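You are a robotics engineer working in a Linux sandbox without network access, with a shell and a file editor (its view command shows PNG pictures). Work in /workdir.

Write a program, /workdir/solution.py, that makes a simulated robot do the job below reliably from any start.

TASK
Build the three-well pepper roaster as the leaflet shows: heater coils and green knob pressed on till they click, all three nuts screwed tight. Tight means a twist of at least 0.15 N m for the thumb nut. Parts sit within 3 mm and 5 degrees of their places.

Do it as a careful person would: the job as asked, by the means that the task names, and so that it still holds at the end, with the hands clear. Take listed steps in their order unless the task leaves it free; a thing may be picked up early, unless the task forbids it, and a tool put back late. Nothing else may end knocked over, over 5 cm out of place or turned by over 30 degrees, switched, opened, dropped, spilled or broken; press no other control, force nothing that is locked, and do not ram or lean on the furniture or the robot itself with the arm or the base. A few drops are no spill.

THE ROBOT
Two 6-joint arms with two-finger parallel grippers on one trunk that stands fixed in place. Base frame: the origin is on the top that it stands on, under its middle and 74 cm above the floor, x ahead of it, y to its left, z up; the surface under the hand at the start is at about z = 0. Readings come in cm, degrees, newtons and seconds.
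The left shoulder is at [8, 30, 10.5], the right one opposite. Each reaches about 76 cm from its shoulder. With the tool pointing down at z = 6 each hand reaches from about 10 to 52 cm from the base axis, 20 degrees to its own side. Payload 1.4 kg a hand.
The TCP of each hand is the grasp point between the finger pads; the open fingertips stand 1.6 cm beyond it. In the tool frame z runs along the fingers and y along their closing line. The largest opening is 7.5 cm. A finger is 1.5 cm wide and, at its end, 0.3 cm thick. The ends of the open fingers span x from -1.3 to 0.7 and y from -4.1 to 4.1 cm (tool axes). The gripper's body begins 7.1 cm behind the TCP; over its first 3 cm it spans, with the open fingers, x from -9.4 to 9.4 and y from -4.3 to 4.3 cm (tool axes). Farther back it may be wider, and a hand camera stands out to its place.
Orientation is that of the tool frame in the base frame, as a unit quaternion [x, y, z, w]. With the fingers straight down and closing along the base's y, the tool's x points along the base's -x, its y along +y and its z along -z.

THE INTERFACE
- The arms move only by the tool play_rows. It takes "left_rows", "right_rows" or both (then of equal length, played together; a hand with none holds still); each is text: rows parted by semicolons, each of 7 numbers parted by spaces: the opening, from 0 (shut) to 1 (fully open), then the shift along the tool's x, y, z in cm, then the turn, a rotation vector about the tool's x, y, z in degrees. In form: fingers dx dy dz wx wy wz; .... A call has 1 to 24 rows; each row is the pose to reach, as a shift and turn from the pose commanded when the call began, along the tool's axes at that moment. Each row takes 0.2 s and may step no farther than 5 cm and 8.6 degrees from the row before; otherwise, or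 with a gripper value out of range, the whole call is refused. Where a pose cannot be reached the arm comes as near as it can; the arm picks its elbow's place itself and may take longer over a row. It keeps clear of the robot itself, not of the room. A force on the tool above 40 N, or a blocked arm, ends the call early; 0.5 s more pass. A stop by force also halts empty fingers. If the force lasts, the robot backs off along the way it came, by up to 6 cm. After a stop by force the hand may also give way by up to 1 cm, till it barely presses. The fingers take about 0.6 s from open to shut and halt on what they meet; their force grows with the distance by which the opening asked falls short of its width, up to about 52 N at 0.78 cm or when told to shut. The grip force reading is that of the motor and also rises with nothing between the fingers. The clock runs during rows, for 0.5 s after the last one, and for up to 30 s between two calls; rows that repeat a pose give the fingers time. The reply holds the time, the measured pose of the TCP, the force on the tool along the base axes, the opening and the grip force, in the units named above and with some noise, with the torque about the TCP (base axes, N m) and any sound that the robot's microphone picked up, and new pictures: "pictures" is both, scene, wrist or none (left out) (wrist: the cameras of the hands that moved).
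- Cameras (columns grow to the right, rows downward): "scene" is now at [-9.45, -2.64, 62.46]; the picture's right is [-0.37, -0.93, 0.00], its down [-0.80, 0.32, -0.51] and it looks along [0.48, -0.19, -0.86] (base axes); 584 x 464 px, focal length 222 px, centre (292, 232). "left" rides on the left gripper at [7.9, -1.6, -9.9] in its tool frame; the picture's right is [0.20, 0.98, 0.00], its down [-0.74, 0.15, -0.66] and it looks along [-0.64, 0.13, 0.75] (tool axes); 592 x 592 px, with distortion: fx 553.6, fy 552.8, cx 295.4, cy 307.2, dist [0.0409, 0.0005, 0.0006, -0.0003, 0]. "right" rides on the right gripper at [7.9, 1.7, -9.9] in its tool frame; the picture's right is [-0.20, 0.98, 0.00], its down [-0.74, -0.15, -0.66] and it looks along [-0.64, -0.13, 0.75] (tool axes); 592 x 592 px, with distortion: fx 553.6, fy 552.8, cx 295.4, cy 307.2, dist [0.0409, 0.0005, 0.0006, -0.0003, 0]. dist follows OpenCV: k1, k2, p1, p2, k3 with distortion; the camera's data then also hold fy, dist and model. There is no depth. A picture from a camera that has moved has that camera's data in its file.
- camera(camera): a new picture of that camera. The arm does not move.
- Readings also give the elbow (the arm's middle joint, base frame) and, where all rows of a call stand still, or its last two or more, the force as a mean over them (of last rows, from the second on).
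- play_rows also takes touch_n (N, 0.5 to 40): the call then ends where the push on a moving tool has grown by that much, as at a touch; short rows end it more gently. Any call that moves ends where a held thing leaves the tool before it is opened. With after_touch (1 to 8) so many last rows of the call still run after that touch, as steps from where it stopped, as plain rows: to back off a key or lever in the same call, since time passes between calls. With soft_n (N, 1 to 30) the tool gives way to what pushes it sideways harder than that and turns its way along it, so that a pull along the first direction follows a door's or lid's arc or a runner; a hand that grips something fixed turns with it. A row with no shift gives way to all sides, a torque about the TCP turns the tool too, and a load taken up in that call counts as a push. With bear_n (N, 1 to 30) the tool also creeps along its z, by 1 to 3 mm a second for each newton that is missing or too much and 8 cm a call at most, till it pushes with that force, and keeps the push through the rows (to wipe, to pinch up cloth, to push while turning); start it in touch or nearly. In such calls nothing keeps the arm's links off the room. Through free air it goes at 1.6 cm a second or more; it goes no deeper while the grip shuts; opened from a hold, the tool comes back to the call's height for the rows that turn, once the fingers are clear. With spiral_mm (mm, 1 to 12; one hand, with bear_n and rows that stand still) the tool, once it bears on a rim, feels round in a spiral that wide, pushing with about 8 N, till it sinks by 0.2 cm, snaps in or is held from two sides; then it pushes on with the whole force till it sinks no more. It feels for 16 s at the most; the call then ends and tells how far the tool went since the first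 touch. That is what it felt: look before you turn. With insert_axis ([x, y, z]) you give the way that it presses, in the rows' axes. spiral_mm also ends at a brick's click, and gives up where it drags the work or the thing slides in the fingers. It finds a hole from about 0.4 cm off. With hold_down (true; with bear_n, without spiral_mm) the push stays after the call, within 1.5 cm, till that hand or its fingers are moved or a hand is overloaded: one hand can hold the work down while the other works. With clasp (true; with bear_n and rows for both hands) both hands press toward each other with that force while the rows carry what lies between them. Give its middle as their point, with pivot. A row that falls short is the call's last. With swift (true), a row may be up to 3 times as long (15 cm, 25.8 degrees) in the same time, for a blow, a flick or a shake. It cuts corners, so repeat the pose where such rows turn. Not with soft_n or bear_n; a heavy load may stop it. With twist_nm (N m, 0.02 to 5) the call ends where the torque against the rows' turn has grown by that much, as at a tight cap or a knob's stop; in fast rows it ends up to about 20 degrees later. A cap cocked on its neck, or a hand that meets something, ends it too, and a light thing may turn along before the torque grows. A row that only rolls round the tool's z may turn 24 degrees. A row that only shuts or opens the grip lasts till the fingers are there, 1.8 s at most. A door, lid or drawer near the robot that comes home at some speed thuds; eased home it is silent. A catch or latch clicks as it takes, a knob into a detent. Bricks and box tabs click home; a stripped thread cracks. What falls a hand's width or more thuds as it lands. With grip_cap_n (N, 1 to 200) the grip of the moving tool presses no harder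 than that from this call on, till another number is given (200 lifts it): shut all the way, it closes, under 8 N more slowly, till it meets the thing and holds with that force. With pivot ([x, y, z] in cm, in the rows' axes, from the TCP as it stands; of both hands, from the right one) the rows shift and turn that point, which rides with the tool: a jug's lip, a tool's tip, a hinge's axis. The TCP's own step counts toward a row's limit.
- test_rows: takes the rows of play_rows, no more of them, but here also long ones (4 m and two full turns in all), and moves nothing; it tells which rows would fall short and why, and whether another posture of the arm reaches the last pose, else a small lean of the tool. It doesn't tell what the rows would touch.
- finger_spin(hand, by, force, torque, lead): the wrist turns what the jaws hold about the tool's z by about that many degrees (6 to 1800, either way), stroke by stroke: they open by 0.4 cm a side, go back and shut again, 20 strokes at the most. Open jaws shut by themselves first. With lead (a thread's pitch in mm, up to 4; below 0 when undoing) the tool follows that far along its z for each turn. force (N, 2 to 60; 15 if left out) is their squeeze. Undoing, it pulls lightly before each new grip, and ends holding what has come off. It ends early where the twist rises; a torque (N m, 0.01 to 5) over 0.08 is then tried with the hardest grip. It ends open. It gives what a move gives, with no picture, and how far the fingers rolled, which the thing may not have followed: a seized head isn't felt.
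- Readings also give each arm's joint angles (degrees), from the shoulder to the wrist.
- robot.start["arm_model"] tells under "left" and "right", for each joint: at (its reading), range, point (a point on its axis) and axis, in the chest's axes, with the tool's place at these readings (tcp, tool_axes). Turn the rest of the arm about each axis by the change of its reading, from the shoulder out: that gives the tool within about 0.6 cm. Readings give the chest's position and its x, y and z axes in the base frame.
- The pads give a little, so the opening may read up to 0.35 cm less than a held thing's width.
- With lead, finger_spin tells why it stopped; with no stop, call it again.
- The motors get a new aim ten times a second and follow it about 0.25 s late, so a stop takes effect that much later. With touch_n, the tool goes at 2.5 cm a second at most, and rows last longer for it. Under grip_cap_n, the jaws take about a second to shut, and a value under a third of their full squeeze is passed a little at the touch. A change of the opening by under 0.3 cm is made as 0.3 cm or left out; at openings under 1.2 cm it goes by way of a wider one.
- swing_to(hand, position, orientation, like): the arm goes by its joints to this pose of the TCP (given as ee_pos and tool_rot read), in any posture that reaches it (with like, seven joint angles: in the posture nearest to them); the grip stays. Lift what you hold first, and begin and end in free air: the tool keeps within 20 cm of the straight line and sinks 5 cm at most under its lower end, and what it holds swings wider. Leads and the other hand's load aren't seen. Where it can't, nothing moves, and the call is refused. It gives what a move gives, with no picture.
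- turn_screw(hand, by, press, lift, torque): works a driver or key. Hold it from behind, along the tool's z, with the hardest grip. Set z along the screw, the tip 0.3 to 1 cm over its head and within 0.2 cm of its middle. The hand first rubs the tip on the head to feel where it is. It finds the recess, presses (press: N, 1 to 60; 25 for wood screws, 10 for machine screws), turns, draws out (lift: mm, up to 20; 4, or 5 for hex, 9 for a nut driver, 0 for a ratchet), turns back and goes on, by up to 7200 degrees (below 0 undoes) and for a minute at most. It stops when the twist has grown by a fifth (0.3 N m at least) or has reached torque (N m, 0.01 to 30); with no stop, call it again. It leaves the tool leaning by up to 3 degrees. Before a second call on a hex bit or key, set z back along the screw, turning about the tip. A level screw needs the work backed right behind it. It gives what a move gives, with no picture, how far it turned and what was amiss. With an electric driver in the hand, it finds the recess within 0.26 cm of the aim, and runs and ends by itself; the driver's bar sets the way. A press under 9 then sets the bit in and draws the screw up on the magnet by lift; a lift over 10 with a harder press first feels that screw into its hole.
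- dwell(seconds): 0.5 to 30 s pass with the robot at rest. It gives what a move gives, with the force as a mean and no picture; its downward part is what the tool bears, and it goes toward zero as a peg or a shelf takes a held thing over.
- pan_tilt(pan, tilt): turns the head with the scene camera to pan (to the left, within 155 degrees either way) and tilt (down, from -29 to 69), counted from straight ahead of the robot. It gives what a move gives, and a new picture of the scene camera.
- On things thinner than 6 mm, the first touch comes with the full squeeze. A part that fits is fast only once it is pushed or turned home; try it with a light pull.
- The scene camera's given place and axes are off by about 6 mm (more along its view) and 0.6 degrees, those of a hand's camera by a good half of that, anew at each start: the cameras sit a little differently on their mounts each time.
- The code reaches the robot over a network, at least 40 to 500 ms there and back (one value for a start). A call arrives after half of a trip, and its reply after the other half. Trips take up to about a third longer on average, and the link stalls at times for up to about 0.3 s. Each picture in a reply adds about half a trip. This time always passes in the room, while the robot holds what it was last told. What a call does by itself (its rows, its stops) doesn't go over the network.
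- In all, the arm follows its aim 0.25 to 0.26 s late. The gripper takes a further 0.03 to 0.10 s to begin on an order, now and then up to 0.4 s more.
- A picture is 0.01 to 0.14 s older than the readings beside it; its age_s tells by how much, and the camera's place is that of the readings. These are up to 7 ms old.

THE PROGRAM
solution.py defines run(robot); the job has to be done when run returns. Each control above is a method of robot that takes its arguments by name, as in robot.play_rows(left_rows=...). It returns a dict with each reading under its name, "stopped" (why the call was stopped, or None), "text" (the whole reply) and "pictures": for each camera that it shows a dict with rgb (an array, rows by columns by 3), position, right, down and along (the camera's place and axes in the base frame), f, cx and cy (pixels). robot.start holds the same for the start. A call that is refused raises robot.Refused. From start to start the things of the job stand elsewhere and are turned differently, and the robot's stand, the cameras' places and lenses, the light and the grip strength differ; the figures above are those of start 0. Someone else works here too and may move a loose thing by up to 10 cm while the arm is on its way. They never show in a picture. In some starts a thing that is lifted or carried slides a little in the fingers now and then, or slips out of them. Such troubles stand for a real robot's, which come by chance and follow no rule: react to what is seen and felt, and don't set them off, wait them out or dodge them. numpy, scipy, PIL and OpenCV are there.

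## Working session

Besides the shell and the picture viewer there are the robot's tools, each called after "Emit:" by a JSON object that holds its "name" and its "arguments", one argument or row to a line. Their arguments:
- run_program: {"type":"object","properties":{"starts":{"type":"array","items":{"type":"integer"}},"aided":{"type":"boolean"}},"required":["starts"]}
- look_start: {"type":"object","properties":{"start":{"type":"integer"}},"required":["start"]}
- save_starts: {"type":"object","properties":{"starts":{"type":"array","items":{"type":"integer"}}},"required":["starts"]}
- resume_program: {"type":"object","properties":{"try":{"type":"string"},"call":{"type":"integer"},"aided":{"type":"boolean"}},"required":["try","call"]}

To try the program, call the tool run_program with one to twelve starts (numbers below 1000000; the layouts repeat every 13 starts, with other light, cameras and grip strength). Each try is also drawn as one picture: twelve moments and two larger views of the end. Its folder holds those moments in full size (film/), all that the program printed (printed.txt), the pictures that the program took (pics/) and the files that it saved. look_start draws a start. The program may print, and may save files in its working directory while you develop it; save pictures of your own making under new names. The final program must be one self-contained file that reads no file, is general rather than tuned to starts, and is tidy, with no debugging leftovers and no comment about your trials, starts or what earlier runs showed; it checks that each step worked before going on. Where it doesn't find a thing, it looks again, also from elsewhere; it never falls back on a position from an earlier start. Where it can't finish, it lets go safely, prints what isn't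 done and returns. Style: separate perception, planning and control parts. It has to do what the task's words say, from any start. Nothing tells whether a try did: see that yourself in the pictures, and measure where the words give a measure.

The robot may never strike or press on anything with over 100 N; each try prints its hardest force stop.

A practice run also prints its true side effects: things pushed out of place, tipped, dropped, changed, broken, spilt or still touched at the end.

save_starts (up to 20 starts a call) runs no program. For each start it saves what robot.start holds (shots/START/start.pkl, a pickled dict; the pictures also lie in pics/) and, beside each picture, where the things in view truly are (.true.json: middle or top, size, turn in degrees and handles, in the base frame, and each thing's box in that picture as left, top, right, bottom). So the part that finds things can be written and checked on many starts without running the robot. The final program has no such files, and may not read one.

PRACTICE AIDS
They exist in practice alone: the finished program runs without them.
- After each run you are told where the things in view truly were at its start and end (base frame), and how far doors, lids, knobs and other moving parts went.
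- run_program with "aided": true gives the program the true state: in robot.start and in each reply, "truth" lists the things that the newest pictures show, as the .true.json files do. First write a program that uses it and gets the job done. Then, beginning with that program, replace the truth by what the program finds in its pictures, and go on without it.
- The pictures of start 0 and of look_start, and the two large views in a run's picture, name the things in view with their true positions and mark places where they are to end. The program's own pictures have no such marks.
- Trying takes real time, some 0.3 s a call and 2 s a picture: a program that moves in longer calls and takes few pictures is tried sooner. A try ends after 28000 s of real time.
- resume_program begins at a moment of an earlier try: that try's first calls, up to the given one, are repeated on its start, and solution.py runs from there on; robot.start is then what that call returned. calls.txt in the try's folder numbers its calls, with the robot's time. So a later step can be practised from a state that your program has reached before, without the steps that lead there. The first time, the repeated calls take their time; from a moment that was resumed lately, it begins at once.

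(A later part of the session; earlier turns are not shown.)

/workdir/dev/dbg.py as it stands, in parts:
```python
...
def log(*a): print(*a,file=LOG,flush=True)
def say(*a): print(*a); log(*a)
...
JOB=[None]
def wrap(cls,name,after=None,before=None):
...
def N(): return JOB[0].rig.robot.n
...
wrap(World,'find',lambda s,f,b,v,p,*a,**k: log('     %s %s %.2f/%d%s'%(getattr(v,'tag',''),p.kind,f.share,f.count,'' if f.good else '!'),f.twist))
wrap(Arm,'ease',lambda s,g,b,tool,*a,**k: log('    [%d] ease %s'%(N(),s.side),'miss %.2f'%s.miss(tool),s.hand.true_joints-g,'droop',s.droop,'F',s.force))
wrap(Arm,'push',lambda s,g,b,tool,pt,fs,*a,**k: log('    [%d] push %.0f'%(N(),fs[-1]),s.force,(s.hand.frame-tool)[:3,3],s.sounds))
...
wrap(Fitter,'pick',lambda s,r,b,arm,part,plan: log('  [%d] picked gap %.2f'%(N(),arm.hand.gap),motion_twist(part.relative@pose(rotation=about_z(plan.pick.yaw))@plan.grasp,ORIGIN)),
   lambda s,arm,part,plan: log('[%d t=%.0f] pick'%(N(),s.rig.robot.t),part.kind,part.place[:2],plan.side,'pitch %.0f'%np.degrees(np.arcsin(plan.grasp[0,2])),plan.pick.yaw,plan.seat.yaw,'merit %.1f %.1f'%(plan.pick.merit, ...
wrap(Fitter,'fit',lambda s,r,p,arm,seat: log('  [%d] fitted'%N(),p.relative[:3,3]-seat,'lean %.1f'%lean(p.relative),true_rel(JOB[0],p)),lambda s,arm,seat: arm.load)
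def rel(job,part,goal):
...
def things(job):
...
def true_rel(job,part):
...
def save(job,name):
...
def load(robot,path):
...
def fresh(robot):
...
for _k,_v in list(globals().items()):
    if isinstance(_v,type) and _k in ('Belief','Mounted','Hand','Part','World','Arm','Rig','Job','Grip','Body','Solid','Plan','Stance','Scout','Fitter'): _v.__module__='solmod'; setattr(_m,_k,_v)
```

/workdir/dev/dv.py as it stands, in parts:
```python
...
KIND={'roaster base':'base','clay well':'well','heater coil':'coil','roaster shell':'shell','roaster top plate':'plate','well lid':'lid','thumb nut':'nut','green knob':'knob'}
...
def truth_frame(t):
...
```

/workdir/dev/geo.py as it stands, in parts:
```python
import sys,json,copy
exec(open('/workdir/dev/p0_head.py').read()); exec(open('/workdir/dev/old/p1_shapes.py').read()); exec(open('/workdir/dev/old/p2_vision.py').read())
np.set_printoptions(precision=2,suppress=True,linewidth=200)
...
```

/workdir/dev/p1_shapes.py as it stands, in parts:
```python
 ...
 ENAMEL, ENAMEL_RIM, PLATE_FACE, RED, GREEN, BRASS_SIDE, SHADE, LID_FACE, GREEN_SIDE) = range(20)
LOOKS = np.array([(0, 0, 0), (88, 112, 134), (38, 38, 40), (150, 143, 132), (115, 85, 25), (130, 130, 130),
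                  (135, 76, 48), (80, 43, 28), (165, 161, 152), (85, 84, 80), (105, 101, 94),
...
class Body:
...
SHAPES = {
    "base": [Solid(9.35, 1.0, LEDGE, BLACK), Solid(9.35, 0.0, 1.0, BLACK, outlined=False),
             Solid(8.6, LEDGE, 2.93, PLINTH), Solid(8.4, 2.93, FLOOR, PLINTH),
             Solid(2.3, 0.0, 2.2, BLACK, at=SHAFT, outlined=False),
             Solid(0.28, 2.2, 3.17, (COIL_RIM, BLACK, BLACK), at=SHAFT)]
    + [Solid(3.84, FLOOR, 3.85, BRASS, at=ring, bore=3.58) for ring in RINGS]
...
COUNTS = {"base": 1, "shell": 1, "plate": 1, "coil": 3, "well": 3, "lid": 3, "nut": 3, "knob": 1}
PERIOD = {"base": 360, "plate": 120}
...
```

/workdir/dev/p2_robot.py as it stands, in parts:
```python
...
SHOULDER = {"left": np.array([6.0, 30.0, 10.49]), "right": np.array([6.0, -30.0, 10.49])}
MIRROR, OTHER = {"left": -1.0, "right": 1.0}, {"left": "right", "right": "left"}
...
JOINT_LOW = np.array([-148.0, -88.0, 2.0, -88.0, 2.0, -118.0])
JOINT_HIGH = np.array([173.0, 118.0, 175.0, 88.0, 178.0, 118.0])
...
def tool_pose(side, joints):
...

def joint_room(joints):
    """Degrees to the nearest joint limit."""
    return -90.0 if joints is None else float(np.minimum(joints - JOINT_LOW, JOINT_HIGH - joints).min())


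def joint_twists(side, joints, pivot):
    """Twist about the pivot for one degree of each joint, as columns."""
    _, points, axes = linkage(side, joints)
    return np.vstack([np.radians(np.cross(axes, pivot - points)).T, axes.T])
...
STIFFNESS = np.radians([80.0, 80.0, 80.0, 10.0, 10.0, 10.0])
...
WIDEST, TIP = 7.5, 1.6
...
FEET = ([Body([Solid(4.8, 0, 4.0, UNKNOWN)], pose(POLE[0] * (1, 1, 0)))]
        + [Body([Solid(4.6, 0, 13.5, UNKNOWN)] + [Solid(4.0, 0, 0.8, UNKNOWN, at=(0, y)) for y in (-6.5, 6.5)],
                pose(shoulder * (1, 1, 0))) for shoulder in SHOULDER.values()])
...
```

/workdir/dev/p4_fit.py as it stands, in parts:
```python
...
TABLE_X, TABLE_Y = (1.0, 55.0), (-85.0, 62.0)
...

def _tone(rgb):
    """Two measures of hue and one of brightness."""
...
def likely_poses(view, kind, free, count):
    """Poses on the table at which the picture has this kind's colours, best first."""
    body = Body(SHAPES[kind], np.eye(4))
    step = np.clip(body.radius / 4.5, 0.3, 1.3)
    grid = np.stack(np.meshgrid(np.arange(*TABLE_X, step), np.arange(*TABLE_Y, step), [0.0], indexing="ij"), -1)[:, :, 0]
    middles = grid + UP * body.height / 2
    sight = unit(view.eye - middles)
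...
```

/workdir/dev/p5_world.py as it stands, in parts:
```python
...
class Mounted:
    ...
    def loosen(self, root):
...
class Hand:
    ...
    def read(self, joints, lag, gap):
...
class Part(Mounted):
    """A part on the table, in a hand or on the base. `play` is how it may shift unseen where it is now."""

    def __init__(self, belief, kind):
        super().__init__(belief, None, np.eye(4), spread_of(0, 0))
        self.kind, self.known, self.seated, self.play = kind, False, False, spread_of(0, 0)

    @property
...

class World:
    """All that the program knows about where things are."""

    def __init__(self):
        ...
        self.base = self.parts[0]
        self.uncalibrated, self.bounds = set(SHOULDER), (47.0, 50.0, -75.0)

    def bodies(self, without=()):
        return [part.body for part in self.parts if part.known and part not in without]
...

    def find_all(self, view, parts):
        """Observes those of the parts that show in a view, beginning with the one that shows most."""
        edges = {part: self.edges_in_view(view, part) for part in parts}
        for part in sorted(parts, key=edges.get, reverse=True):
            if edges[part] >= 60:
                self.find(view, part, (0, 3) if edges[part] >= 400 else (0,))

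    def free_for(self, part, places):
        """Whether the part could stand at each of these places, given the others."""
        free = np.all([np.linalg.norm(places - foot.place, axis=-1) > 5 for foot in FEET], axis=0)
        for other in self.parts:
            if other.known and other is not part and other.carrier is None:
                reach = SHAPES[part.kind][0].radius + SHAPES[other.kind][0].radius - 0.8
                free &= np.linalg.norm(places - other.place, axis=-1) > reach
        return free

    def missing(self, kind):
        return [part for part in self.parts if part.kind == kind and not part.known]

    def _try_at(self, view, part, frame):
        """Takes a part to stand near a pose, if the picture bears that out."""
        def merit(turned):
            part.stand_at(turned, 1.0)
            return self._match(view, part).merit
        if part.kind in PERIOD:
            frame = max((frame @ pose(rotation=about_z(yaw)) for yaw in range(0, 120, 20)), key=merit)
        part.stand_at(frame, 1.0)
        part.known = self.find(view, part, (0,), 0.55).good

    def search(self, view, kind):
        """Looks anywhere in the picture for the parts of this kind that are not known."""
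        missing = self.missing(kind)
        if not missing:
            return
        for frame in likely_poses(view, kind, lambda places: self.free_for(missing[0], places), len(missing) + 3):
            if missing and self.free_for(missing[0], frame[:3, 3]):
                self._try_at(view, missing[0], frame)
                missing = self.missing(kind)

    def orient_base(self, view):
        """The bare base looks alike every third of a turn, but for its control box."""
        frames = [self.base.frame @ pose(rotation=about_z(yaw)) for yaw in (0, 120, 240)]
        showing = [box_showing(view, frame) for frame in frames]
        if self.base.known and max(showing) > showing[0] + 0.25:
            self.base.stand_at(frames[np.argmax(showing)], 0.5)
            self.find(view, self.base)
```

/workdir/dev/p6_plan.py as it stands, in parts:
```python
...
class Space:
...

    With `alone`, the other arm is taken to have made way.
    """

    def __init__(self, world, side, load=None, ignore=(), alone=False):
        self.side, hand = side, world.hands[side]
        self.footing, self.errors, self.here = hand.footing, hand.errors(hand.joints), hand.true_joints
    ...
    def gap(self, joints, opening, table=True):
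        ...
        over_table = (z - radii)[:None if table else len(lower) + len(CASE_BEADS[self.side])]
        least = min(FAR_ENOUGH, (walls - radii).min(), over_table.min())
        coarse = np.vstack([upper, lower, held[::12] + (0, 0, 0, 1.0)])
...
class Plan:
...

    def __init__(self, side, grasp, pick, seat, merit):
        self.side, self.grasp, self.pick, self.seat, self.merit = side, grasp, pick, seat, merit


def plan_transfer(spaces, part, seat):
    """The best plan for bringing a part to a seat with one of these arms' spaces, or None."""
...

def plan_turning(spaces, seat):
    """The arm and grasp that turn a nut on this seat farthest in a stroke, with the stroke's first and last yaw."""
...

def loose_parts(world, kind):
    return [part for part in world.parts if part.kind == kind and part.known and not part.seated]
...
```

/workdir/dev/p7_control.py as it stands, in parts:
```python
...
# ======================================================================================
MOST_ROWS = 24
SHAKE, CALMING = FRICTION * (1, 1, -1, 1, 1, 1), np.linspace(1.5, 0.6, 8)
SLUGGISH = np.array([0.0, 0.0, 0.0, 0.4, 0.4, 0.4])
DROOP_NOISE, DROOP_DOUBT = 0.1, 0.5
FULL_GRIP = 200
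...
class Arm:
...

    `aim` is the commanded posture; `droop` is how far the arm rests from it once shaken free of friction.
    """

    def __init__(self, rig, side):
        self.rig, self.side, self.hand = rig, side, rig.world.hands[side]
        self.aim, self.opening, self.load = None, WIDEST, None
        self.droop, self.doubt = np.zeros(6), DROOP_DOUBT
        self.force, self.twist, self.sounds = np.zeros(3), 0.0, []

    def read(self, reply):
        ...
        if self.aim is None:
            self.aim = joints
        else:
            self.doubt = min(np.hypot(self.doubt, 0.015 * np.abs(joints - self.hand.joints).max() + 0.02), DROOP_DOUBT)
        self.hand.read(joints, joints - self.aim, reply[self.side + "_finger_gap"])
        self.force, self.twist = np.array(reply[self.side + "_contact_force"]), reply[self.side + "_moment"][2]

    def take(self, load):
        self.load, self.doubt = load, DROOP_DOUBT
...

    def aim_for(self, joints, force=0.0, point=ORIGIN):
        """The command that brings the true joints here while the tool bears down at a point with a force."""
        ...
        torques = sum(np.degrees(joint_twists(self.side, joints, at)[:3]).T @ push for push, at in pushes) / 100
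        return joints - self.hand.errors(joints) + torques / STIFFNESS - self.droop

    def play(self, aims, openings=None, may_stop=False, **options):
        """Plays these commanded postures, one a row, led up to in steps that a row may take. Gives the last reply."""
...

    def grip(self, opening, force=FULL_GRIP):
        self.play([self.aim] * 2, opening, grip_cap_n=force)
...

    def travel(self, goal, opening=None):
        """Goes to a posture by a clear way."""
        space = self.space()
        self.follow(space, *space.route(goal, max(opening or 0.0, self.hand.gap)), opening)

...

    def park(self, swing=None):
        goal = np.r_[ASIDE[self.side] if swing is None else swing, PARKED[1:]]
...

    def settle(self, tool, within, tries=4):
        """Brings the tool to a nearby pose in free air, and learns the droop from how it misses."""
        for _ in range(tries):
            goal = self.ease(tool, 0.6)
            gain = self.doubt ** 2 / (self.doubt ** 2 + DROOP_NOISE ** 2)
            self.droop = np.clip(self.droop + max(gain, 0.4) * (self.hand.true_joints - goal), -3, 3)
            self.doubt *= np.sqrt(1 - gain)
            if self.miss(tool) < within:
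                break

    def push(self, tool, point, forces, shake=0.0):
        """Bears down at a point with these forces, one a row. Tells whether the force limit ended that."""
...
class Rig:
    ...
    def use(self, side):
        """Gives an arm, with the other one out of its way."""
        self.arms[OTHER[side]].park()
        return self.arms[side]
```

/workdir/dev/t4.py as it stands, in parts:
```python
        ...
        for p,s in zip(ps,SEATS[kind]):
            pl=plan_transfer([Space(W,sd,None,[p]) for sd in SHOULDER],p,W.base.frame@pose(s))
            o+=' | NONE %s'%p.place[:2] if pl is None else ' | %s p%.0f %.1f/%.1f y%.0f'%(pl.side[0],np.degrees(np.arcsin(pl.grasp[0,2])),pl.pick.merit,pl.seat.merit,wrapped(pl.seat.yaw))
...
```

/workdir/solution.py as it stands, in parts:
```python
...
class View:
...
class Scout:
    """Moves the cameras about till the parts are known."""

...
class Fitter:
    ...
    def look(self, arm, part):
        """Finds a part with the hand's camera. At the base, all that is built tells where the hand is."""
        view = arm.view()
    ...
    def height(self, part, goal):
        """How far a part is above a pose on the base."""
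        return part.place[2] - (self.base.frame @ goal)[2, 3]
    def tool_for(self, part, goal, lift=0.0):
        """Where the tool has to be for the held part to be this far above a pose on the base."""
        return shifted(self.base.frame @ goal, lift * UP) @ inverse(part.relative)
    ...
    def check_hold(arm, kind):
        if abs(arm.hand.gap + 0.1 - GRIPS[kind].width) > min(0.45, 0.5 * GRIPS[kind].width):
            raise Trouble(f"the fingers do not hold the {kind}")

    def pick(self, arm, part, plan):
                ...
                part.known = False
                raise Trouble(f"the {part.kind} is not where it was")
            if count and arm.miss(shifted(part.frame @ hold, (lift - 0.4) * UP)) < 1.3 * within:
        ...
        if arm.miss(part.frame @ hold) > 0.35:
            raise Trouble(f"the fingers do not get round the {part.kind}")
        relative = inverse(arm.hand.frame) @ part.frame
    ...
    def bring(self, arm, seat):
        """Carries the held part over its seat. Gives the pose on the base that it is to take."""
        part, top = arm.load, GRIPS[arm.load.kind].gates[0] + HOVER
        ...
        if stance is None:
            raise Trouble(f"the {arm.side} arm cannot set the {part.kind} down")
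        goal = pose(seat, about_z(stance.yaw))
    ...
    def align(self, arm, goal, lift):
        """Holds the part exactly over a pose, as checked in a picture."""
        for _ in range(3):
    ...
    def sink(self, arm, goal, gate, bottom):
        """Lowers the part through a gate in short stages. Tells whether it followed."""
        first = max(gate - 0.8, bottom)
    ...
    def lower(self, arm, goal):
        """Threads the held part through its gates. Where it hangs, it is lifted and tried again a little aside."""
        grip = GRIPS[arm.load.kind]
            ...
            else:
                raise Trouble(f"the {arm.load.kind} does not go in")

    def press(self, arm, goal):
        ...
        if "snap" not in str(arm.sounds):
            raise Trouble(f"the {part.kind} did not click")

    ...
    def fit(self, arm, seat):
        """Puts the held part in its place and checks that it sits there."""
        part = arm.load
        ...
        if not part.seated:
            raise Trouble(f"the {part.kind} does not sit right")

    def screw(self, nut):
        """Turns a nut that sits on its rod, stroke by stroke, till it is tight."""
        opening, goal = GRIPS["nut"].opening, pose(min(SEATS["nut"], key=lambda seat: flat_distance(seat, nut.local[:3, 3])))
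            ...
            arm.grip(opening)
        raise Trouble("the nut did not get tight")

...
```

```bash
cd /workdir/dev; cat > ed.py <<'E'
def sub(f,a,b):
    s=open(f).read(); assert s.count(a)==1,(f,a,s.count(a)); open(f,'w').write(s.replace(a,b))
def between(f,a,b,new):
    s=open(f).read(); i=s.index(a); j=s.index(b,i+1) if b else len(s); open(f,'w').write(s[:i]+new+s[j:])
E
python - <<'E'
from ed import *
sub('p1_shapes.py','(115, 85, 25)','(113, 83, 31)')
between('p2_robot.py','def joint_room','def joint_twists','''def joint_room(joints):
    """Degrees to the nearest joint limit. Those of a nearly straight elbow are worth less."""
    if joints is None:
        return -90.0
    return float(min((joints - JOINT_LOW).min(), (JOINT_HIGH - joints).min(), (joints[2] - 20) / 3))


''')
# ---------------- control
f='p7_control.py'
sub(f,'MOST_ROWS = 24\n','MOST_ROWS, ROW_SHIFT, ROW_TURN = 24, 4.9, 8.5\n')
sub(f,'DROOP_NOISE, DROOP_DOUBT = 0.1, 0.5','REST_NOISE, AIM_DOUBT = 0.1, 0.5')
sub(f,'''    `aim` is the commanded posture; `droop` is how far the arm rests from it once shaken free of friction.
''','''    `aim` is the posture that is believed to be commanded: the one to which the arm goes when shaken free of friction.
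''')
sub(f,'''        self.aim, self.opening, self.load = None, WIDEST, None
        self.droop, self.doubt = np.zeros(6), DROOP_DOUBT
''','''        self.aim, self.doubt, self.opening, self.load = None, AIM_DOUBT, WIDEST, None
''')
sub(f,'''            self.aim = joints
        else:
            self.doubt = min(np.hypot(self.doubt, 0.015 * np.abs(joints - self.hand.joints).max() + 0.02), DROOP_DOUBT)
''','''            self.aim, self.doubt = joints, AIM_DOUBT
        else:
            self.doubt = min(np.hypot(self.doubt, 0.004 * np.abs(joints - self.hand.joints).max() + 0.02), AIM_DOUBT)
''')
between(f,'    def take(self, load)','    def aim_for','''    def space(self, floor=0.0):
        return Space(self.rig.world, self.side, self.load, floor=floor)

''')
sub(f,' + torques / STIFFNESS - self.droop',' + torques / STIFFNESS')
between(f,'    def play(self','    def grip(self','''    def _next_rows(self, aims):
        """Takes one call's postures off a list, with more between those far apart. Gives their rows, and the last."""
        start, before, rows = inverse(tool_pose(self.side, self.aim)), self.aim, [np.zeros(6)]
        while aims and len(rows) <= MOST_ROWS and np.linalg.norm(rows[-1][3:]) < 120:
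            row = motion_twist(start @ tool_pose(self.side, aims[0]), ORIGIN)
            if (np.linalg.norm((row - rows[-1]).reshape(2, 3), axis=1) > (ROW_SHIFT, ROW_TURN)).any():
                aims.insert(0, (before + aims[0]) / 2)
            else:
                before = aims.pop(0)
                rows.append(row)
        return ";".join(" ".join(f"{value:.4f}" for value in (self.opening / WIDEST, *row)) for row in rows[1:]), before

    def play(self, aims, opening=None, may_stop=False, **options):
        """Plays these commanded postures, one a row. Gives the last reply."""
        lead_in = np.linspace(self.aim, aims[0], 2 + int(np.abs(aims[0] - self.aim).max() / 2.5))[1:-1]
        aims = list(np.clip(np.vstack([lead_in, aims]), JOINT_LOW + 0.3, JOINT_HIGH - 0.3))
        self.opening = self.opening if opening is None else opening
        while True:
            rows, last = self._next_rows(aims)
            reply = self.rig.robot.play_rows(**{self.side + "_rows": rows}, **options)
            self.aim = None if reply["stopped"] else last
            self.sounds += [reply["heard"]] if reply.get("heard") else []
            self.rig.read(reply)
            if reply["stopped"] and not may_stop:
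                raise Trouble(f"the {self.side} arm was {reply['stopped']}")
            if reply["stopped"] or not aims:
                return reply

''')
sub(f,'''    def travel(self, goal, opening=None):
        """Goes to a posture by a clear way."""
        space = self.space()
''','''    def travel(self, goal, opening=None, floor=0.0):
        """Goes to a posture by a clear way."""
        space = self.space(floor)
''')
sub(f,'''    def park(self, swing=None):''','''    def withdraw(self, height):
        """Goes straight up till the TCP is this high, leaning only where the arm is too short for that."""
        space = self.space()
        path = space.dense(space.ascent(space.here, height))
        if len(path) > 2:
            self.follow(space, path, 0.25 * np.arange(len(path)))

    def park(self, swing=None):''')
between(f,'    def settle(self','    def push(self','''    def settle(self, tool, within, tries=4):
        """Brings the tool to a nearby pose in free air. How it misses tells what is truly commanded."""
        for _ in range(tries):
            goal = self.ease(tool, 0.6)
            gain = self.doubt ** 2 / (self.doubt ** 2 + REST_NOISE ** 2)
            self.aim = self.aim + max(gain, 0.4) * np.clip(self.hand.true_joints - goal, -2.5, 2.5)
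            self.doubt *= np.sqrt(1 - gain)
            if self.miss(tool) < within:
                break

''')
sub(f,'''        self.arms[OTHER[side]].park()
''','''        self.arms[OTHER[side]].park()
''')
# ---------------- world
f='p5_world.py'
sub(f,'''        self.kind, self.known, self.seated, self.play = kind, False, False, spread_of(0, 0)
''','''        self.kind, self.known, self.play = kind, False, spread_of(0, 0)
        self.seat, self.seated, self.fast, self.failed_grasps = None, False, False, []
''')
sub(f,'''    """A part on the table, in a hand or on the base. `play` is how it may shift unseen where it is now."""''',
'''    """A part on the table, in a hand or on the base. `play` is how it may shift unseen where it is now.

    It is `seated` once it sits on its `seat`, and `fast` once it needs no more pressing or turning.
    """''')
sub(f,'''        self.uncalibrated, self.bounds = set(SHOULDER), (47.0, 50.0, -75.0)
''','''        self.uncalibrated, self.bounds = set(SHOULDER), (47.0, 50.0, -75.0)
        self.unsearched, self.vacated = np.ones(SPOTS.shape[:2]), []
''')
sub(f,'''class World:
''','''SPOTS = table_grid(2.0) + 0.7 * UP


class World:
''')
between(f,'    def find_all(self','    def missing(self','''    def find_all(self, view, parts):
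        """Observes those of the parts that show in a view, beginning with the one that shows most.

        Gives the fits of those that ought to show well.
        """
        edges, fits = {part: self.edges_in_view(view, part) for part in parts}, {}
        for part in sorted(parts, key=edges.get, reverse=True):
            if edges[part] >= 60:
                fits[part] = self.find(view, part, (0, 3) if edges[part] >= 400 or part.carrier is None else (0,))
        return {part: fit for part, fit in fits.items() if edges[part] >= (150 if view.camera.carrier else 90)}

    def built(self):
        return [part for part in self.parts if part.known and self.base in (part, part.carrier)]

    def lose(self, part):
        """Gives up where a part was believed to be, and makes the table round there due for a search."""
        self.vacated.append((part.kind, part.place))
        nearness = np.exp(-0.5 * (np.linalg.norm((SPOTS - part.place)[..., :2], axis=-1) / 8) ** 2)
        self.unsearched = np.maximum(self.unsearched, 0.15 + 10 * nearness)
        part.known = part.seated = part.fast = False

    def check_loose(self, view, without=()):
        """Observes the parts on the table. Gives those that are not where they were, and are now lost."""
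        fits = self.find_all(view, [part for part in self.parts[1:] if part.carrier is None and part not in without])
        gone = [part for part, fit in fits.items() if fit.share < 0.3]
        for part in gone:
            self.lose(part)
        return gone

    def note_searched(self, view):
        spots = SPOTS.reshape(-1, 3)
        away = np.linalg.norm(spots - view.eye, axis=1)
        seen = ((view.depth(spots) > 5) & (view.sight(view.project(spots), 25) > away)
                & (cast(view.eye, unit(spots - view.eye), self.bodies() + FEET)[0] > away - 0.5))
        left = np.clip(away / 150, 0.05, 1) ** 2 if view.camera.carrier else 0.4
        self.unsearched *= np.where(seen, left, 1.0).reshape(self.unsearched.shape)

    def likeliest_spot(self, part):
        """Where to look next for a part, or None if all has been searched."""
        near_base = np.exp(-(np.linalg.norm(SPOTS - self.base.place, axis=-1) / 50) ** 2) if self.base.known else 1.0
        chances = self.unsearched * near_base * self.free_for(part, SPOTS) * self.within_bounds(SPOTS, -2.0)
        chances = ndimage.gaussian_filter(chances, 3.0, mode="constant")
        if chances.max() < 0.004:
            return None
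        spot = SPOTS[np.unravel_index(np.argmax(chances), chances.shape)]
        self.unsearched *= 1 - 0.7 * np.exp(-0.5 * (np.linalg.norm(SPOTS - spot, axis=-1) / 7) ** 2)
        return spot

    def within_bounds(self, places, margin):
        back, left, right = self.bounds
        x, y = places[..., 0], places[..., 1]
        return (x > 8 + margin) & (x < back - margin) & (y < left - margin) & (y > right + margin)

    def free_for(self, part, places, margin=-0.8):
        """Whether the part could stand at each of these places, given the others."""
        radius = SHAPES[part.kind][0].radius
        free = np.all([np.linalg.norm(places - foot.place, axis=-1) > 5 + max(2 * margin, 0) for foot in FEET], axis=0)
        for other in self.parts:
            if other.known and other is not part and other.carrier is None:
                reach = other.body.radius if margin > 0 else SHAPES[other.kind][0].radius
                free &= np.linalg.norm(places - other.place, axis=-1) > radius + reach + margin
        return free

''')
between(f,'    def missing(self','    def _try_at','''    def missing(self, *kinds):
        return [part for part in self.parts if not part.known and (part.kind in kinds or not kinds)]

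''')
between(f,'    def search(self','    def orient_base','''    def search(self, view, kind):
        """Looks anywhere in the picture for the parts of this kind that are not known.

        A place from which such a part was lost is believed again only from a hand's camera.
        """
        missing = self.missing(kind)
        if not missing:
            return
        barred = [place for lost, place in self.vacated if lost == kind and view.camera.carrier is None]
        for frame in likely_poses(view, kind, lambda places: self.free_for(missing[0], places), len(missing) + 3):
            place = frame[:3, 3]
            if missing and self.free_for(missing[0], place) and all(flat_distance(place, old) > 1.5 for old in barred):
                self._try_at(view, missing[0], frame)
                missing = self.missing(kind)

''')
f='p4_fit.py'
sub(f,'''def _tone(rgb):''','''def table_grid(step):
    return np.stack(np.meshgrid(np.arange(*TABLE_X, step), np.arange(*TABLE_Y, step), [0.0], indexing="ij"), -1)[:, :, 0]


def _tone(rgb):''')
between(f,'    step = np.clip(body.radius / 4.5','    middles = grid','''    grid = table_grid(np.clip(body.radius / 4.5, 0.3, 1.3))
''')
# ---------------- plan
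f='p6_plan.py'
sub(f,'''    With `alone`, the other arm is taken to have made way.
''','''    With `alone`, the other arm is taken to have made way. Below `floor` there may be things that are not known.
''')
sub(f,'ignore=(), alone=False):\n        self.side, hand = side, world.hands[side]','ignore=(), alone=False, floor=0.0):\n        self.side, self.floor, hand = side, floor, world.hands[side]')
sub(f,'over_table.min())','over_table.min() - self.floor)')
sub(f,'''    def __init__(self, side, grasp, pick, seat, merit):
        self.side, self.grasp, self.pick, self.seat, self.merit = side, grasp, pick, seat, merit
''','''    def __init__(self, side, pitch, grasp, pick, seat, merit):
        self.side, self.pitch, self.grasp, self.pick, self.seat, self.merit = side, pitch, grasp, pick, seat, merit
''')
between(f,'def plan_transfer','def plan_turning','''def plan_transfer(world, part, seat):
    """The best plan for bringing a part to a seat, or None. Grasps that have failed on it are shunned."""
    grip, own, best = GRIPS[part.kind], Body(SHAPES[part.kind], np.eye(4)), None
    spaces = [Space(world, side, None, [part], alone=True) for side in SHOULDER]
    for pitch, space, flank in product(PITCHES, spaces, (-1, 1) if grip.aside else (0,)):
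        cost = 0.022 * abs(pitch) + 0.25 * part.failed_grasps.count((space.side, pitch))
        grasp, case = grasp_pose(part.kind, pitch, flank), CASE_BEADS[space.side].copy()
        case[:, :3] = carry(grasp, case[:, :3])
        if body_gap(case, own) < 0.5 or (best is not None and 2.8 - cost < best.merit):
            continue
        for yaws in [[yaw] for yaw in range(0, 360, 6)] if part.kind in PERIOD else [range(0, 360, 6)]:
            pick = pick_stance(space, part, grasp, yaws)
            stance = pick and seat_stance(space, part.kind, seat, grasp, pick.yaw)
            if stance:
                merit = 0.7 * min(pick.merit, stance.merit) + 0.3 * stance.merit - cost
                if best is None or merit > best.merit:
                    best = Plan(space.side, pitch, grasp, pick, stance, merit)
    return best


''')
between(f,'def loose_parts',None,'''def free_spots(world, part):
    """A few places on the table where a part can be stood, those in best reach of both arms first."""
    places = table_grid(4.0).reshape(-1, 3)
    places = places[world.free_for(part, places, 3.0) & world.within_bounds(places, part.body.radius + 3)]
    return [pose(place) for place in sorted(places, key=lambda place: flat_distance(place, (28, 0)))[:25:2]]


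def next_transfer(world, kind):
    """Pairs the loose parts of a kind with the free seats. Gives the hardest pair, with its plan if there is one."""
    parts = [part for part in world.parts if part.kind == kind and part.known]
    free = [seat for seat in SEATS[kind] if not any(part.seated and part.seat is seat for part in parts)]
    loose = [part for part in parts if not part.seated]
    loose = [part for part in loose if part.carrier is world.base][:1] or loose
    if not loose:
        raise Trouble(f"a {kind} is not to be found")
    plans = [[plan_transfer(world, part, world.base.frame @ pose(seat))
              if part.carrier is None or part.seat is seat else None for seat in free] for part in loose]
    merits = np.array([[-9.0 if plan is None else plan.merit for plan in row] for row in plans])
    rows = np.arange(len(loose))
    pairing = min(permutations(range(len(free)), len(loose)), key=lambda order: np.exp(-2 * merits[rows, order]).sum())
    row = np.argmin(merits[rows, pairing])
    return loose[row], free[pairing[row]], plans[row][pairing[row]]


''')
E
cat > p8_job.py <<'E'
# ======================================================================================
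# The job: looking for the parts
# ======================================================================================
SAFE_HEIGHT, MOST_LOOKS = 24.0, 12


class Scout:
    """Moves the cameras about till the parts are known."""

    def __init__(self, rig):
        self.rig, self.world = rig, rig.world

    def take_in(self, view):
        """Checks all the known parts that a view shows, and searches it for the others."""
        self.world.find_all(view, self.world.built())
        self.world.check_loose(view)
        for kind in COUNTS:
            self.world.search(view, kind)
        if len(self.world.built()) == 1:
            self.world.orient_base(view)
        self.world.take_bounds()
        self.world.note_searched(view)

    def look_at(self, side, target, distance, elevations=(50, 65, 85)):
        """The view of a point from a hand's camera, or None if the arm cannot get there."""
        arm, floor = self.rig.use(side), max([0.0] + [part.body.height for part in self.world.missing()])
        for joints in islice(arm.space(floor).viewpoints(target, distance, elevations=elevations), 3):
            try:
                arm.travel(joints, WIDEST, floor)
            except Trouble:
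                continue
            return arm.view()
        return None

    def overlook(self, swing=None):
        """The scene camera's view with the arms drawn in."""
        for arm in self.rig.arms.values():
            arm.park(swing)
        return self.rig.view("scene")

    def search(self):
        """Looks for whatever is missing: from above, with the arms one way and the other, then from close by."""
        for swing in (None, 20.0):
            if self.world.missing():
                self.take_in(self.overlook(swing))
        for count in range(MOST_LOOKS):
            spot = self.world.likeliest_spot(self.world.missing()[0]) if self.world.missing() else None
            if spot is None:
                break
            for side in sorted(SHOULDER, key=lambda side: abs(flat_distance(SHOULDER[side], spot) - 28)):
                view = self.look_at(side, spot, 40.0, (60, 75, 88) if count % 2 else (75, 88))
                if view is not None:
                    self.take_in(view)
                    break

    def measure_base(self):
        """Both hands see the base from close by, which also tells how each arm is off its readings."""
        for side in SHOULDER:
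            view = self.look_at(side, self.world.base.place + 6 * UP, 34.0)
            if view is not None:
                self.take_in(view)

    def survey(self):
        for arm in self.rig.arms.values():
            self.rig.view(arm.side, self.rig.robot.start)
            arm.withdraw(30.0)
        for _ in range(2):
            self.search()
            if self.world.base.known:
                return self.measure_base()
            self.world.unsearched[:] = 1.0
        raise Trouble("the base is not to be found")

    def follow_base(self):
        """Finds the base again after it has been moved, by the largest thing on it."""
        view, base = self.overlook(), self.world.base
        outer = max(self.world.built(), key=lambda part: self.world.edges_in_view(view, part))
        base.loosen(spread_of((5, 5, 0), (0, 0, 8)))
        self.world.find(view, outer, (0,))
        self.world.find_all(view, self.world.built())

    def refresh(self, kind):
        """Makes sure that the picture of the table is up to date before a part of this kind is fetched."""
        self.take_in(self.rig.view("scene"))
        if self.world.missing():
            self.search()
        if self.world.missing(kind):
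            self.world.unsearched[:] = 1.0


# ======================================================================================
# The job: taking a part and fitting it
# ======================================================================================
NUDGES = [(0, 0, 0), (0, 0, 0), (0.16, 0, 0), (-0.16, 0, 0), (0, 0.16, 0), (0, -0.16, 0)]
PRESSES, LIGHT_PULL = (8, 15, 22, 28, 33, 37, 52), 4.5
RUNNING_GRIP, TIGHT, STIFFENING = 20, 0.25, 0.09


class BaseMoved(Trouble):
    """The base is not where it was."""


def holds(arm, kind):
    return abs(arm.hand.gap + 0.1 - GRIPS[kind].width) < min(0.45, 0.5 * GRIPS[kind].width)


class Fitter:
    def __init__(self, rig):
        self.rig, self.world, self.base = rig, rig.world, rig.world.base

    def look(self, arm, part):
        """Finds a part with the hand's camera. At the base, all that is built tells where the hand is."""
        view = arm.view()
        if part.carrier is None:
            return self.world.find(view, part).good and not self.world.check_loose(view, without=[part])
        fits = self.world.find_all(view, [other for other in self.world.built() if other is not part])
        if fits and max(fit.share for fit in fits.values()) < 0.2:
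            raise BaseMoved("the base is not where it was")
        return self.world.find(view, part, least_share=0.35).good

    def height(self, part, goal):
        """How far a part is above a pose on the base."""
        return part.place[2] - (self.base.frame @ goal)[2, 3]

    def tool_for(self, part, goal, lift=0.0):
        """Where the tool has to be for the held part to be this far above a pose on the base."""
        return shifted(self.base.frame @ goal, lift * UP) @ inverse(part.relative)

    @staticmethod
    def check_hold(arm, kind):
        if not holds(arm, kind):
            raise Trouble(f"the fingers do not hold the {kind}")

    def keep_sight(self, arm, part):
        if not self.look(arm, part):
            self.world.lose(part)
            raise Trouble(f"the {part.kind} is not where it was")

    def pick(self, arm, part, plan):
        grip, lift = GRIPS[part.kind], clearing_lift(part.kind)
        hold = pose(rotation=about_z(plan.pick.yaw)) @ plan.grasp
        within = np.clip(0.3 * (grip.opening - grip.width), 0.1, 0.2)
        arm.go_above(part.frame @ hold, (lift + 3, lift + 1.5, lift), grip.opening)
        for count in range(4):
            self.keep_sight(arm, part)
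            if count and arm.miss(shifted(part.frame @ hold, (lift - 0.4) * UP)) < 1.3 * within:
                break
            arm.settle(shifted(part.frame @ hold, (lift - 0.4) * UP), within)
        arm.ease(part.frame @ hold, 0.4)
        self.keep_sight(arm, part)
        if arm.miss(part.frame @ hold) > 0.4:
            raise Trouble(f"the fingers do not get round the {part.kind}")
        relative = inverse(arm.hand.frame) @ part.frame
        arm.grip(0.0)
        self.check_hold(arm, part.kind)
        squared = pose(rotation=aligning(relative[:3, 2], unit(relative[:3, 2] * (1, 0, 1)))) @ relative
        squared[1, 3] = inverse(hold)[1, 3]
        part.ride(arm.hand, squared)
        arm.load = part
        arm.rise(2.5)
        self.check_hold(arm, part.kind)
        self.world.find(arm.view(), part, least_share=0.35)

    def bring(self, arm):
        """Carries the held part over its seat. Gives the pose on the base that it is to take."""
        part, top = arm.load, GRIPS[arm.load.kind].gates[0] + HOVER
        stance = seat_stance(Space(self.world, arm.side, None, [part]), part.kind, self.base.frame @ pose(part.seat),
                             inverse(part.relative))
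        if stance is None:
            raise Trouble(f"the {arm.side} arm cannot set the {part.kind} down")
        goal = pose(part.seat, about_z(stance.yaw))
        arm.go_above(self.tool_for(part, goal), top + np.array([5.0 if part.kind == "knob" else 2.5, 1.5, 0.5, 0.0]))
        self.check_hold(arm, part.kind)
        part.loosen(part.play)
        self.look(arm, part)
        arm.settle(self.tool_for(part, goal, top), 0.15, tries=2)
        self.look(arm, part)
        return goal

    def align(self, arm, goal, lift):
        """Holds the part exactly over a pose, as checked in a picture."""
        for _ in range(3):
            arm.settle(self.tool_for(arm.load, goal, lift), 0.06)
            self.look(arm, arm.load)
            if arm.miss(self.tool_for(arm.load, goal, lift)) < 0.09:
                break

    def sink(self, arm, goal, gate, bottom):
        """Lowers the part through a gate in short stages. Tells whether it followed."""
        first = max(gate - 0.8, bottom)
        for level in np.linspace(first, bottom, 1 + int(np.ceil((first - bottom) / 2.5))):
            arm.ease(self.tool_for(arm.load, goal, level), 0.15 if level == first else 0.45, CALMING[3::2])
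            if self.height(arm.load, goal) > level + 0.35:
                return False
        return True

    def lower(self, arm, goal):
        """Threads the held part through its gates. Where it hangs, it is lifted and tried again a little aside."""
        grip = GRIPS[arm.load.kind]
        for gate, bottom in zip(grip.gates, [gate + 0.5 for gate in grip.gates[1:]] + [grip.rest - 0.1]):
            for nudge in NUDGES:
                self.align(arm, shifted(goal, nudge), gate + 0.35)
                if self.sink(arm, shifted(goal, nudge), gate, bottom):
                    break
                arm.rise(max(gate + 0.6 - self.height(arm.load, goal), 0.3))
                arm.load.loosen(arm.load.play)
                self.base.loosen(0.3 * self.base.play)
                self.look(arm, arm.load)
            else:
                raise Trouble(f"the {arm.load.kind} does not go in")

    def press(self, arm, goal):
        """Pushes the held part home, harder and harder till it clicks. Without a click, a light pull tells."""
        part, before = arm.load, 0.0
        tool = shifted(arm.hand.frame, -max(self.height(part, goal), 0.0) * UP)
        for force in PRESSES:
            if "snap" in str(arm.sounds):
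                break
            stopped = arm.push(tool, part.place, np.r_[np.linspace(before, force, 4)[1:], force], 0.5)
            before = 0.0 if stopped else force
        arm.push(tool, part.place, np.linspace(before, 0, 5))
        if "snap" not in str(arm.sounds):
            pressed = self.height(part, goal)
            arm.push(tool, part.place, np.full(12, -LIGHT_PULL), 1.0)
            if self.height(part, goal) > pressed + 0.2 or pressed > 0.3:
                raise Trouble(f"the {part.kind} did not click")
            arm.push(tool, part.place, np.zeros(3))

    @staticmethod
    def let_go(arm, kind):
        arm.load = None
        arm.grip(GRIPS[kind].release)
        arm.rise(clearing_lift(kind))

    def sits_right(self, arm, part):
        """Looks whether a part that has been let go rests on its seat."""
        part.loosen(spread_of((0, 0, 0.1), 0))
        seen = self.look(arm, part)
        off = part.relative[:3, 3] - part.seat
        return seen and off[2] < GRIPS[part.kind].rest + 0.25 and np.hypot(*off[:2]) < 0.3 and lean(part.relative) < 4

    def fit(self, arm):
        """Puts the held part in its place and checks that it sits there."""
        part, pressed = arm.load, arm.load.kind in ("coil", "knob")
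        goal = self.bring(arm)
        arm.sounds = []
        self.lower(arm, goal)
        if pressed:
            self.press(arm, goal)
        part.sit_on(self.base, goal if pressed else shifted(goal, 0.93 * GRIPS[part.kind].rest * UP))
        part.seated = part.fast = pressed
        self.let_go(arm, part.kind)
        self.base.loosen(0.2 * self.base.play)
        if not (self.sits_right(arm, part) or pressed):
            arm.withdraw(arm.hand.frame[2, 3] + 4)
            if not self.sits_right(arm, part):
                raise Trouble(f"the {part.kind} does not sit right")
        part.seated, part.fast = True, part.kind != "nut"

    def put_down(self, arm):
        """Stands the held part on a free spot of the table."""
        part, space = arm.load, Space(self.world, arm.side, None, [arm.load])
        for spot in free_spots(self.world, part):
            stance = best_stance(space, spot, inverse(part.relative), (5, 0, 2.5), GRIPS[part.kind].release, least_gap=1.0)
            if stance:
                frame = spot @ pose(rotation=about_z(stance.yaw))
                arm.go_above(frame @ inverse(part.relative), (5, 3))
                self.world.find(arm.view(), part, least_share=0.35)
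                arm.settle(shifted(frame, 1.5 * UP) @ inverse(part.relative), 0.2)
                arm.ease(shifted(frame, -0.35 * UP) @ inverse(part.relative), 0.2)
                part.stand_at(part.frame, 0.5)
                return self.let_go(arm, part.kind)
        raise Trouble(f"there is no room to put the {part.kind} down")

    def screw(self, nut):
        """Turns a nut that sits on its rod, stroke by stroke, till it is tight."""
        opening, goal = GRIPS["nut"].opening, pose(nut.seat)
        side, grasp, first, last = plan_turning([Space(self.world, side, None, [nut], alone=True) for side in SHOULDER],
                                                self.base.frame @ goal)
        arm, yaw, free_twists = self.rig.use(side), (first + last) / 2, []

        def tool(angle):
            return self.base.frame @ goal @ pose(max(self.height(nut, goal), NUT_GRIP_LIFT) * UP, about_z(angle)) @ grasp

        def stroke(start, end, gap, **options):
            count = 1 + int(abs(end - start) / 7.5)
            shares = np.r_[0.0, 0.4, np.arange(1, count), count - 0.4, count] / count
            arm.sweep([tool(start + share * (end - start)) for share in shares], gap, 0.0 if gap else 1.5, nut.place, **options)
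            return end

        arm.go_above(tool(yaw), (3.5, 2.5, 1.8), opening)
        self.look(arm, nut)
        arm.settle(tool(yaw), 0.12, tries=3)
        for count in range(int(3600 / (first - last))):
            stroke(yaw, first, opening)
            if count % 3 == 0:
                self.look(arm, nut)
            arm.grip(0.0)
            self.check_hold(arm, "nut")
            yaw = stroke(first, first - 20, 0.0)
            free_twists.append(arm.twist)
            twists = [arm.twist - np.median(free_twists)]
            while max(twists[-3:]) > STIFFENING and max(twists) < TIGHT and yaw - 7 > last:
                yaw = stroke(yaw, yaw - 7, 0.0)
                twists.append(arm.twist - np.median(free_twists))
            log('    stroke',count,'%.0f'%(first-last),'free %.2f'%np.median(free_twists),np.array(twists),'h %.2f'%self.height(nut,goal))
            if max(twists) >= TIGHT and self.height(nut, goal) < 0.2:
                nut.sit_on(self.base, goal)
                nut.fast = True
                return self.let_go(arm, "nut")
            yaw = stroke(yaw, last, 0.0, grip_cap_n=RUNNING_GRIP)
            nut.local = shifted(nut.local, -np.clip(self.height(nut, goal), 0.0, (first - last) / 360 * THREAD_PITCH) * UP)
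            nut.loosen(spread_of((0, 0, 0.03), 0))
            arm.grip(opening)
        raise Trouble("the nut did not get tight")


# ======================================================================================
# The job: the leaflet's steps
# ======================================================================================
STEPS = ("coil", "well", "shell", "plate", "nut", "lid", "knob")
MOST_SETBACKS = 8


class Job:
    def __init__(self, robot):
        self.rig = Rig(robot)
        self.world, self.arms = self.rig.world, self.rig.arms
        self.scout, self.fitter = Scout(self.rig), Fitter(self.rig)
        self.tries_in_hand = 0

    def undone(self, kind):
        return [part for part in self.world.parts if part.kind == kind and not part.fast]

    def fetch(self, kind):
        """Picks up the next part of a kind. One that no arm can bring to its seat is first stood nearer by."""
        self.scout.refresh(kind)
        part, seat, direct = next_transfer(self.world, kind)
        plan = direct or next(filter(None, (plan_transfer(self.world, part, spot)
                                            for spot in free_spots(self.world, part)[:4])), None)
        if plan is None:
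            raise Trouble(f"no arm can take the {kind}")
        part.seat, self.tries_in_hand = seat, 0 if direct else 2
        part.failed_grasps.append((plan.side, plan.pitch))
        self.fitter.pick(self.rig.use(plan.side), part, plan)

    def advance(self, kind):
        """Does the next thing toward having all parts of a kind in place."""
        busy = [arm for arm in self.arms.values() if arm.load is not None]
        on_rods = [part for part in self.undone(kind) if part.seated]
        if busy and self.tries_in_hand < 2:
            self.tries_in_hand += 1
            self.fitter.fit(busy[0])
        elif busy:
            self.fitter.put_down(busy[0])
        elif on_rods:
            self.fitter.screw(on_rods[0])
        else:
            self.fetch(kind)

    def recover(self, kind, trouble):
        """Takes stock of what the hands hold, and draws them clear of the work."""
        for arm in self.arms.values():
            if arm.load is not None and not holds(arm, kind):
                self.world.lose(arm.load)
                arm.load = None
            if arm.load is None and arm.opening < GRIPS[kind].release:
                arm.grip(GRIPS[kind].opening)
            arm.withdraw(SAFE_HEIGHT + (0.0 if arm.load is None else GRIPS[kind].tip - 4))
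        if isinstance(trouble, BaseMoved):
            self.scout.follow_base()

    def step(self, kind):
        """One of the leaflet's steps, taken up again after each setback."""
        setbacks, trouble = 0, None
        for _ in range(3 * (COUNTS[kind] + MOST_SETBACKS)):
            try:
                if trouble is not None:
                    self.recover(kind, trouble)
                if not self.undone(kind):
                    return
                trouble = None
                self.advance(kind)
            except (Trouble, self.rig.robot.Refused) as error:
                setbacks, trouble = setbacks + 1, error
                print(f"Setback: {error}.")
                if setbacks > MOST_SETBACKS:
                    break
        raise Trouble(f"the step with the {kind} cannot be finished")

    def build(self):
        self.scout.survey()
        for kind in STEPS:
            self.step(kind)

    def wind_up(self):
        """Puts down what is still held, and takes the hands clear."""
        for arm in self.arms.values():
            try:
                if arm.load is not None:
                    self.fitter.put_down(arm)
                arm.withdraw(SAFE_HEIGHT)
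                arm.park()
            except (Trouble, self.rig.robot.Refused) as error:
                print(f"The {arm.side} hand could not be taken clear: {error}.")

    def report(self):
        left = [f"{len(self.undone(kind))} {kind}(s)" for kind in STEPS if self.undone(kind)]
        print("Not fitted: " + ", ".join(left) + "." if left else "The roaster is built.")


def run(robot):
    job = Job(robot)
    try:
        job.build()
    except (Trouble, robot.Refused) as error:
        print(f"Stopped: {error}.")
    job.wind_up()
    job.report()
E
python - <<'E'
from ed import *
f='dbg.py'
sub(f,",'droop',s.droop,'F'",",'F'")
sub(f,"wrap(Fitter,'fit',lambda s,r,p,arm,seat: log('  [%d] fitted'%N(),p.relative[:3,3]-seat,'lean %.1f'%lean(p.relative),true_rel(JOB[0],p)),lambda s,arm,seat: arm.load)",
"""wrap(Fitter,'fit',lambda s,r,p,arm: (log('  [%d] fitted'%N(),p.relative[:3,3]-p.seat,'lean %.1f'%lean(p.relative),true_rel(JOB[0],p)),save(JOB[0],p.kind+str(N()))),lambda s,arm: arm.load)
wrap(Fitter,'screw',lambda s,r,b,p: save(JOB[0],'tight'+str(N())))
wrap(World,'lose',None,lambda s,p: say('  [%d] lose'%N(),p.kind,p.place))
wrap(Job,'recover',None,lambda s,k,t: (say('  [%d t=%.0f] recover'%(N(),s.rig.robot.t),k,[(a.hand.gap,a.hand.frame[:3,3].round(1).tolist()) for a in s.arms.values() if a.hand.frame[2,3]<27 or a.load]),log(t),save(s,'trouble%d'%N())))
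wrap(Scout,'survey',lambda s,r,b: (audit(JOB[0]),save(JOB[0],'survey')))
wrap(Scout,'look_at',lambda s,r,b,side,t,*a,**k: log('  [%d] look_at'%N(),side,t,r is not None,[p.kind for p in s.world.missing()]))
def audit(job):
    W=job.world; ts=things(job); o=''
    for t in ts:
        F=truth_frame(t); k=KIND[t['name']]
        if not any(p.known and p.kind==k and flat_distance(p.place,F[:3,3])<3 for p in W.parts): o+=' UNMATCHED %s %s'%(k,F[:2,3])
    (say if o or W.missing() else log)('  survey t=%.0f missing'%job.rig.robot.t,[p.kind for p in W.missing()],o)""")
sub(f,"np.degrees(np.arcsin(plan.grasp[0,2]))","plan.pitch")
sub(f,"'Scout','Fitter')","'Scout','Fitter','Trouble','BaseMoved')")
open(f,'a').write('''
def guarded(f):
    try: f()
    except (Trouble,JOB[0].rig.robot.Refused) as e: say('STOPPED',N(),e)
    except Exception: t=traceback.format_exc(); log(t); print('CRASH',N(),t[-350:]); save(JOB[0],'crash')
def conclude(job):
    guarded(job.wind_up); job.report(); job.rig.view('scene'); say('end call %d t=%.0f cpu=%.0f'%(N(),job.rig.robot.t,time.process_time())); save(job,'end')
''')
E
cat > x4.py <<'E'
def run(robot):
    job=fresh(robot)
    def go():
        job.scout.survey()
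        for _ in range(1):
            job.fetch('knob'); save(job,'held'); job.advance('knob')
    guarded(go); conclude(job)
E
cat > x5.py <<'E'
def run(robot):
    job=fresh(robot); guarded(job.build); conclude(job)
E
./mk.sh x4.py; python -m pyflakes ../solution.py 2>/dev/null | grep -v -E "redefinition|imported but" | head; sed -i 's/plan_transfer(\[Space(W,sd,None,\[p\]) for sd in SHOULDER\],p,/plan_transfer(W,p,/' t4.py; python t4.py 0 7 8 | cut -c1-700
```

```text
0 base [ 30.5 -25. ]:  ## coil | r p0 2.5/2.5 y120 | r p14 2.7/2.7 y0 | r p-20 2.4/2.4 y-120 ## well | r p28 2.7/2.5 y42 | r p28 2.8/2.6 y12 | r p28 2.4/2.2 y6 ## shell | r p35 2.8/1.7 y12 ## plate | r p21 2.3/1.5 y48 ## nut | r p14 2.7/1.8 y24 ## lid | r p21 2.7/2.6 y12 | r p21 2.7/2.6 y24 | r p21 2.8/2.6 y0 ## knob | r p-20 2.8/1.8 y138 10s
7 base [ 30.5 -25. ]:  ## coil | r p0 2.7/2.5 y120 | r p14 2.7/2.7 y0 | r p-20 1.9/2.4 y-120 ## well | r p28 2.8/2.5 y42 | r p28 2.8/2.6 y12 | r p35 2.7/2.2 y6 ## shell | r p35 2.8/1.7 y12 ## plate | r p21 2.8/1.5 y48 ## nut | r p14 2.7/1.8 y24 ## lid | r p21 2.8/2.6 y12 | r p21 2.8/2.6 y24 | r p21 2.8/2.6 y0 ## knob | r p-20 2.5/1.8 y138 9s
8 base [34.7   5.46]:  ## coil | l p14 2.8/2.6 y-84 | l p14 2.8/2.6 y0 | l p14 2.8/1.4 y-24 ## well | l p28 2.8/2.6 y-42 | l p28 2.8/2.5 y-6 | l p28 2.8/2.2 y-54 ## shell | l p35 2.8/1.9 y-54 ## plate | r p28 2.6/1.8 y60 ## nut | l p21 2.8/1.9 y-30 | r p21 2.8/1.9 y60 | l p28 2.8/1.9 y-42 ## lid | l p21 2.7/2.7 y-36 | l p14 2.4/2.3 y-36 | l p21 2.7/2.6 y-48 ## knob | l p-20 2.7/1.9 y-138 11s
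```

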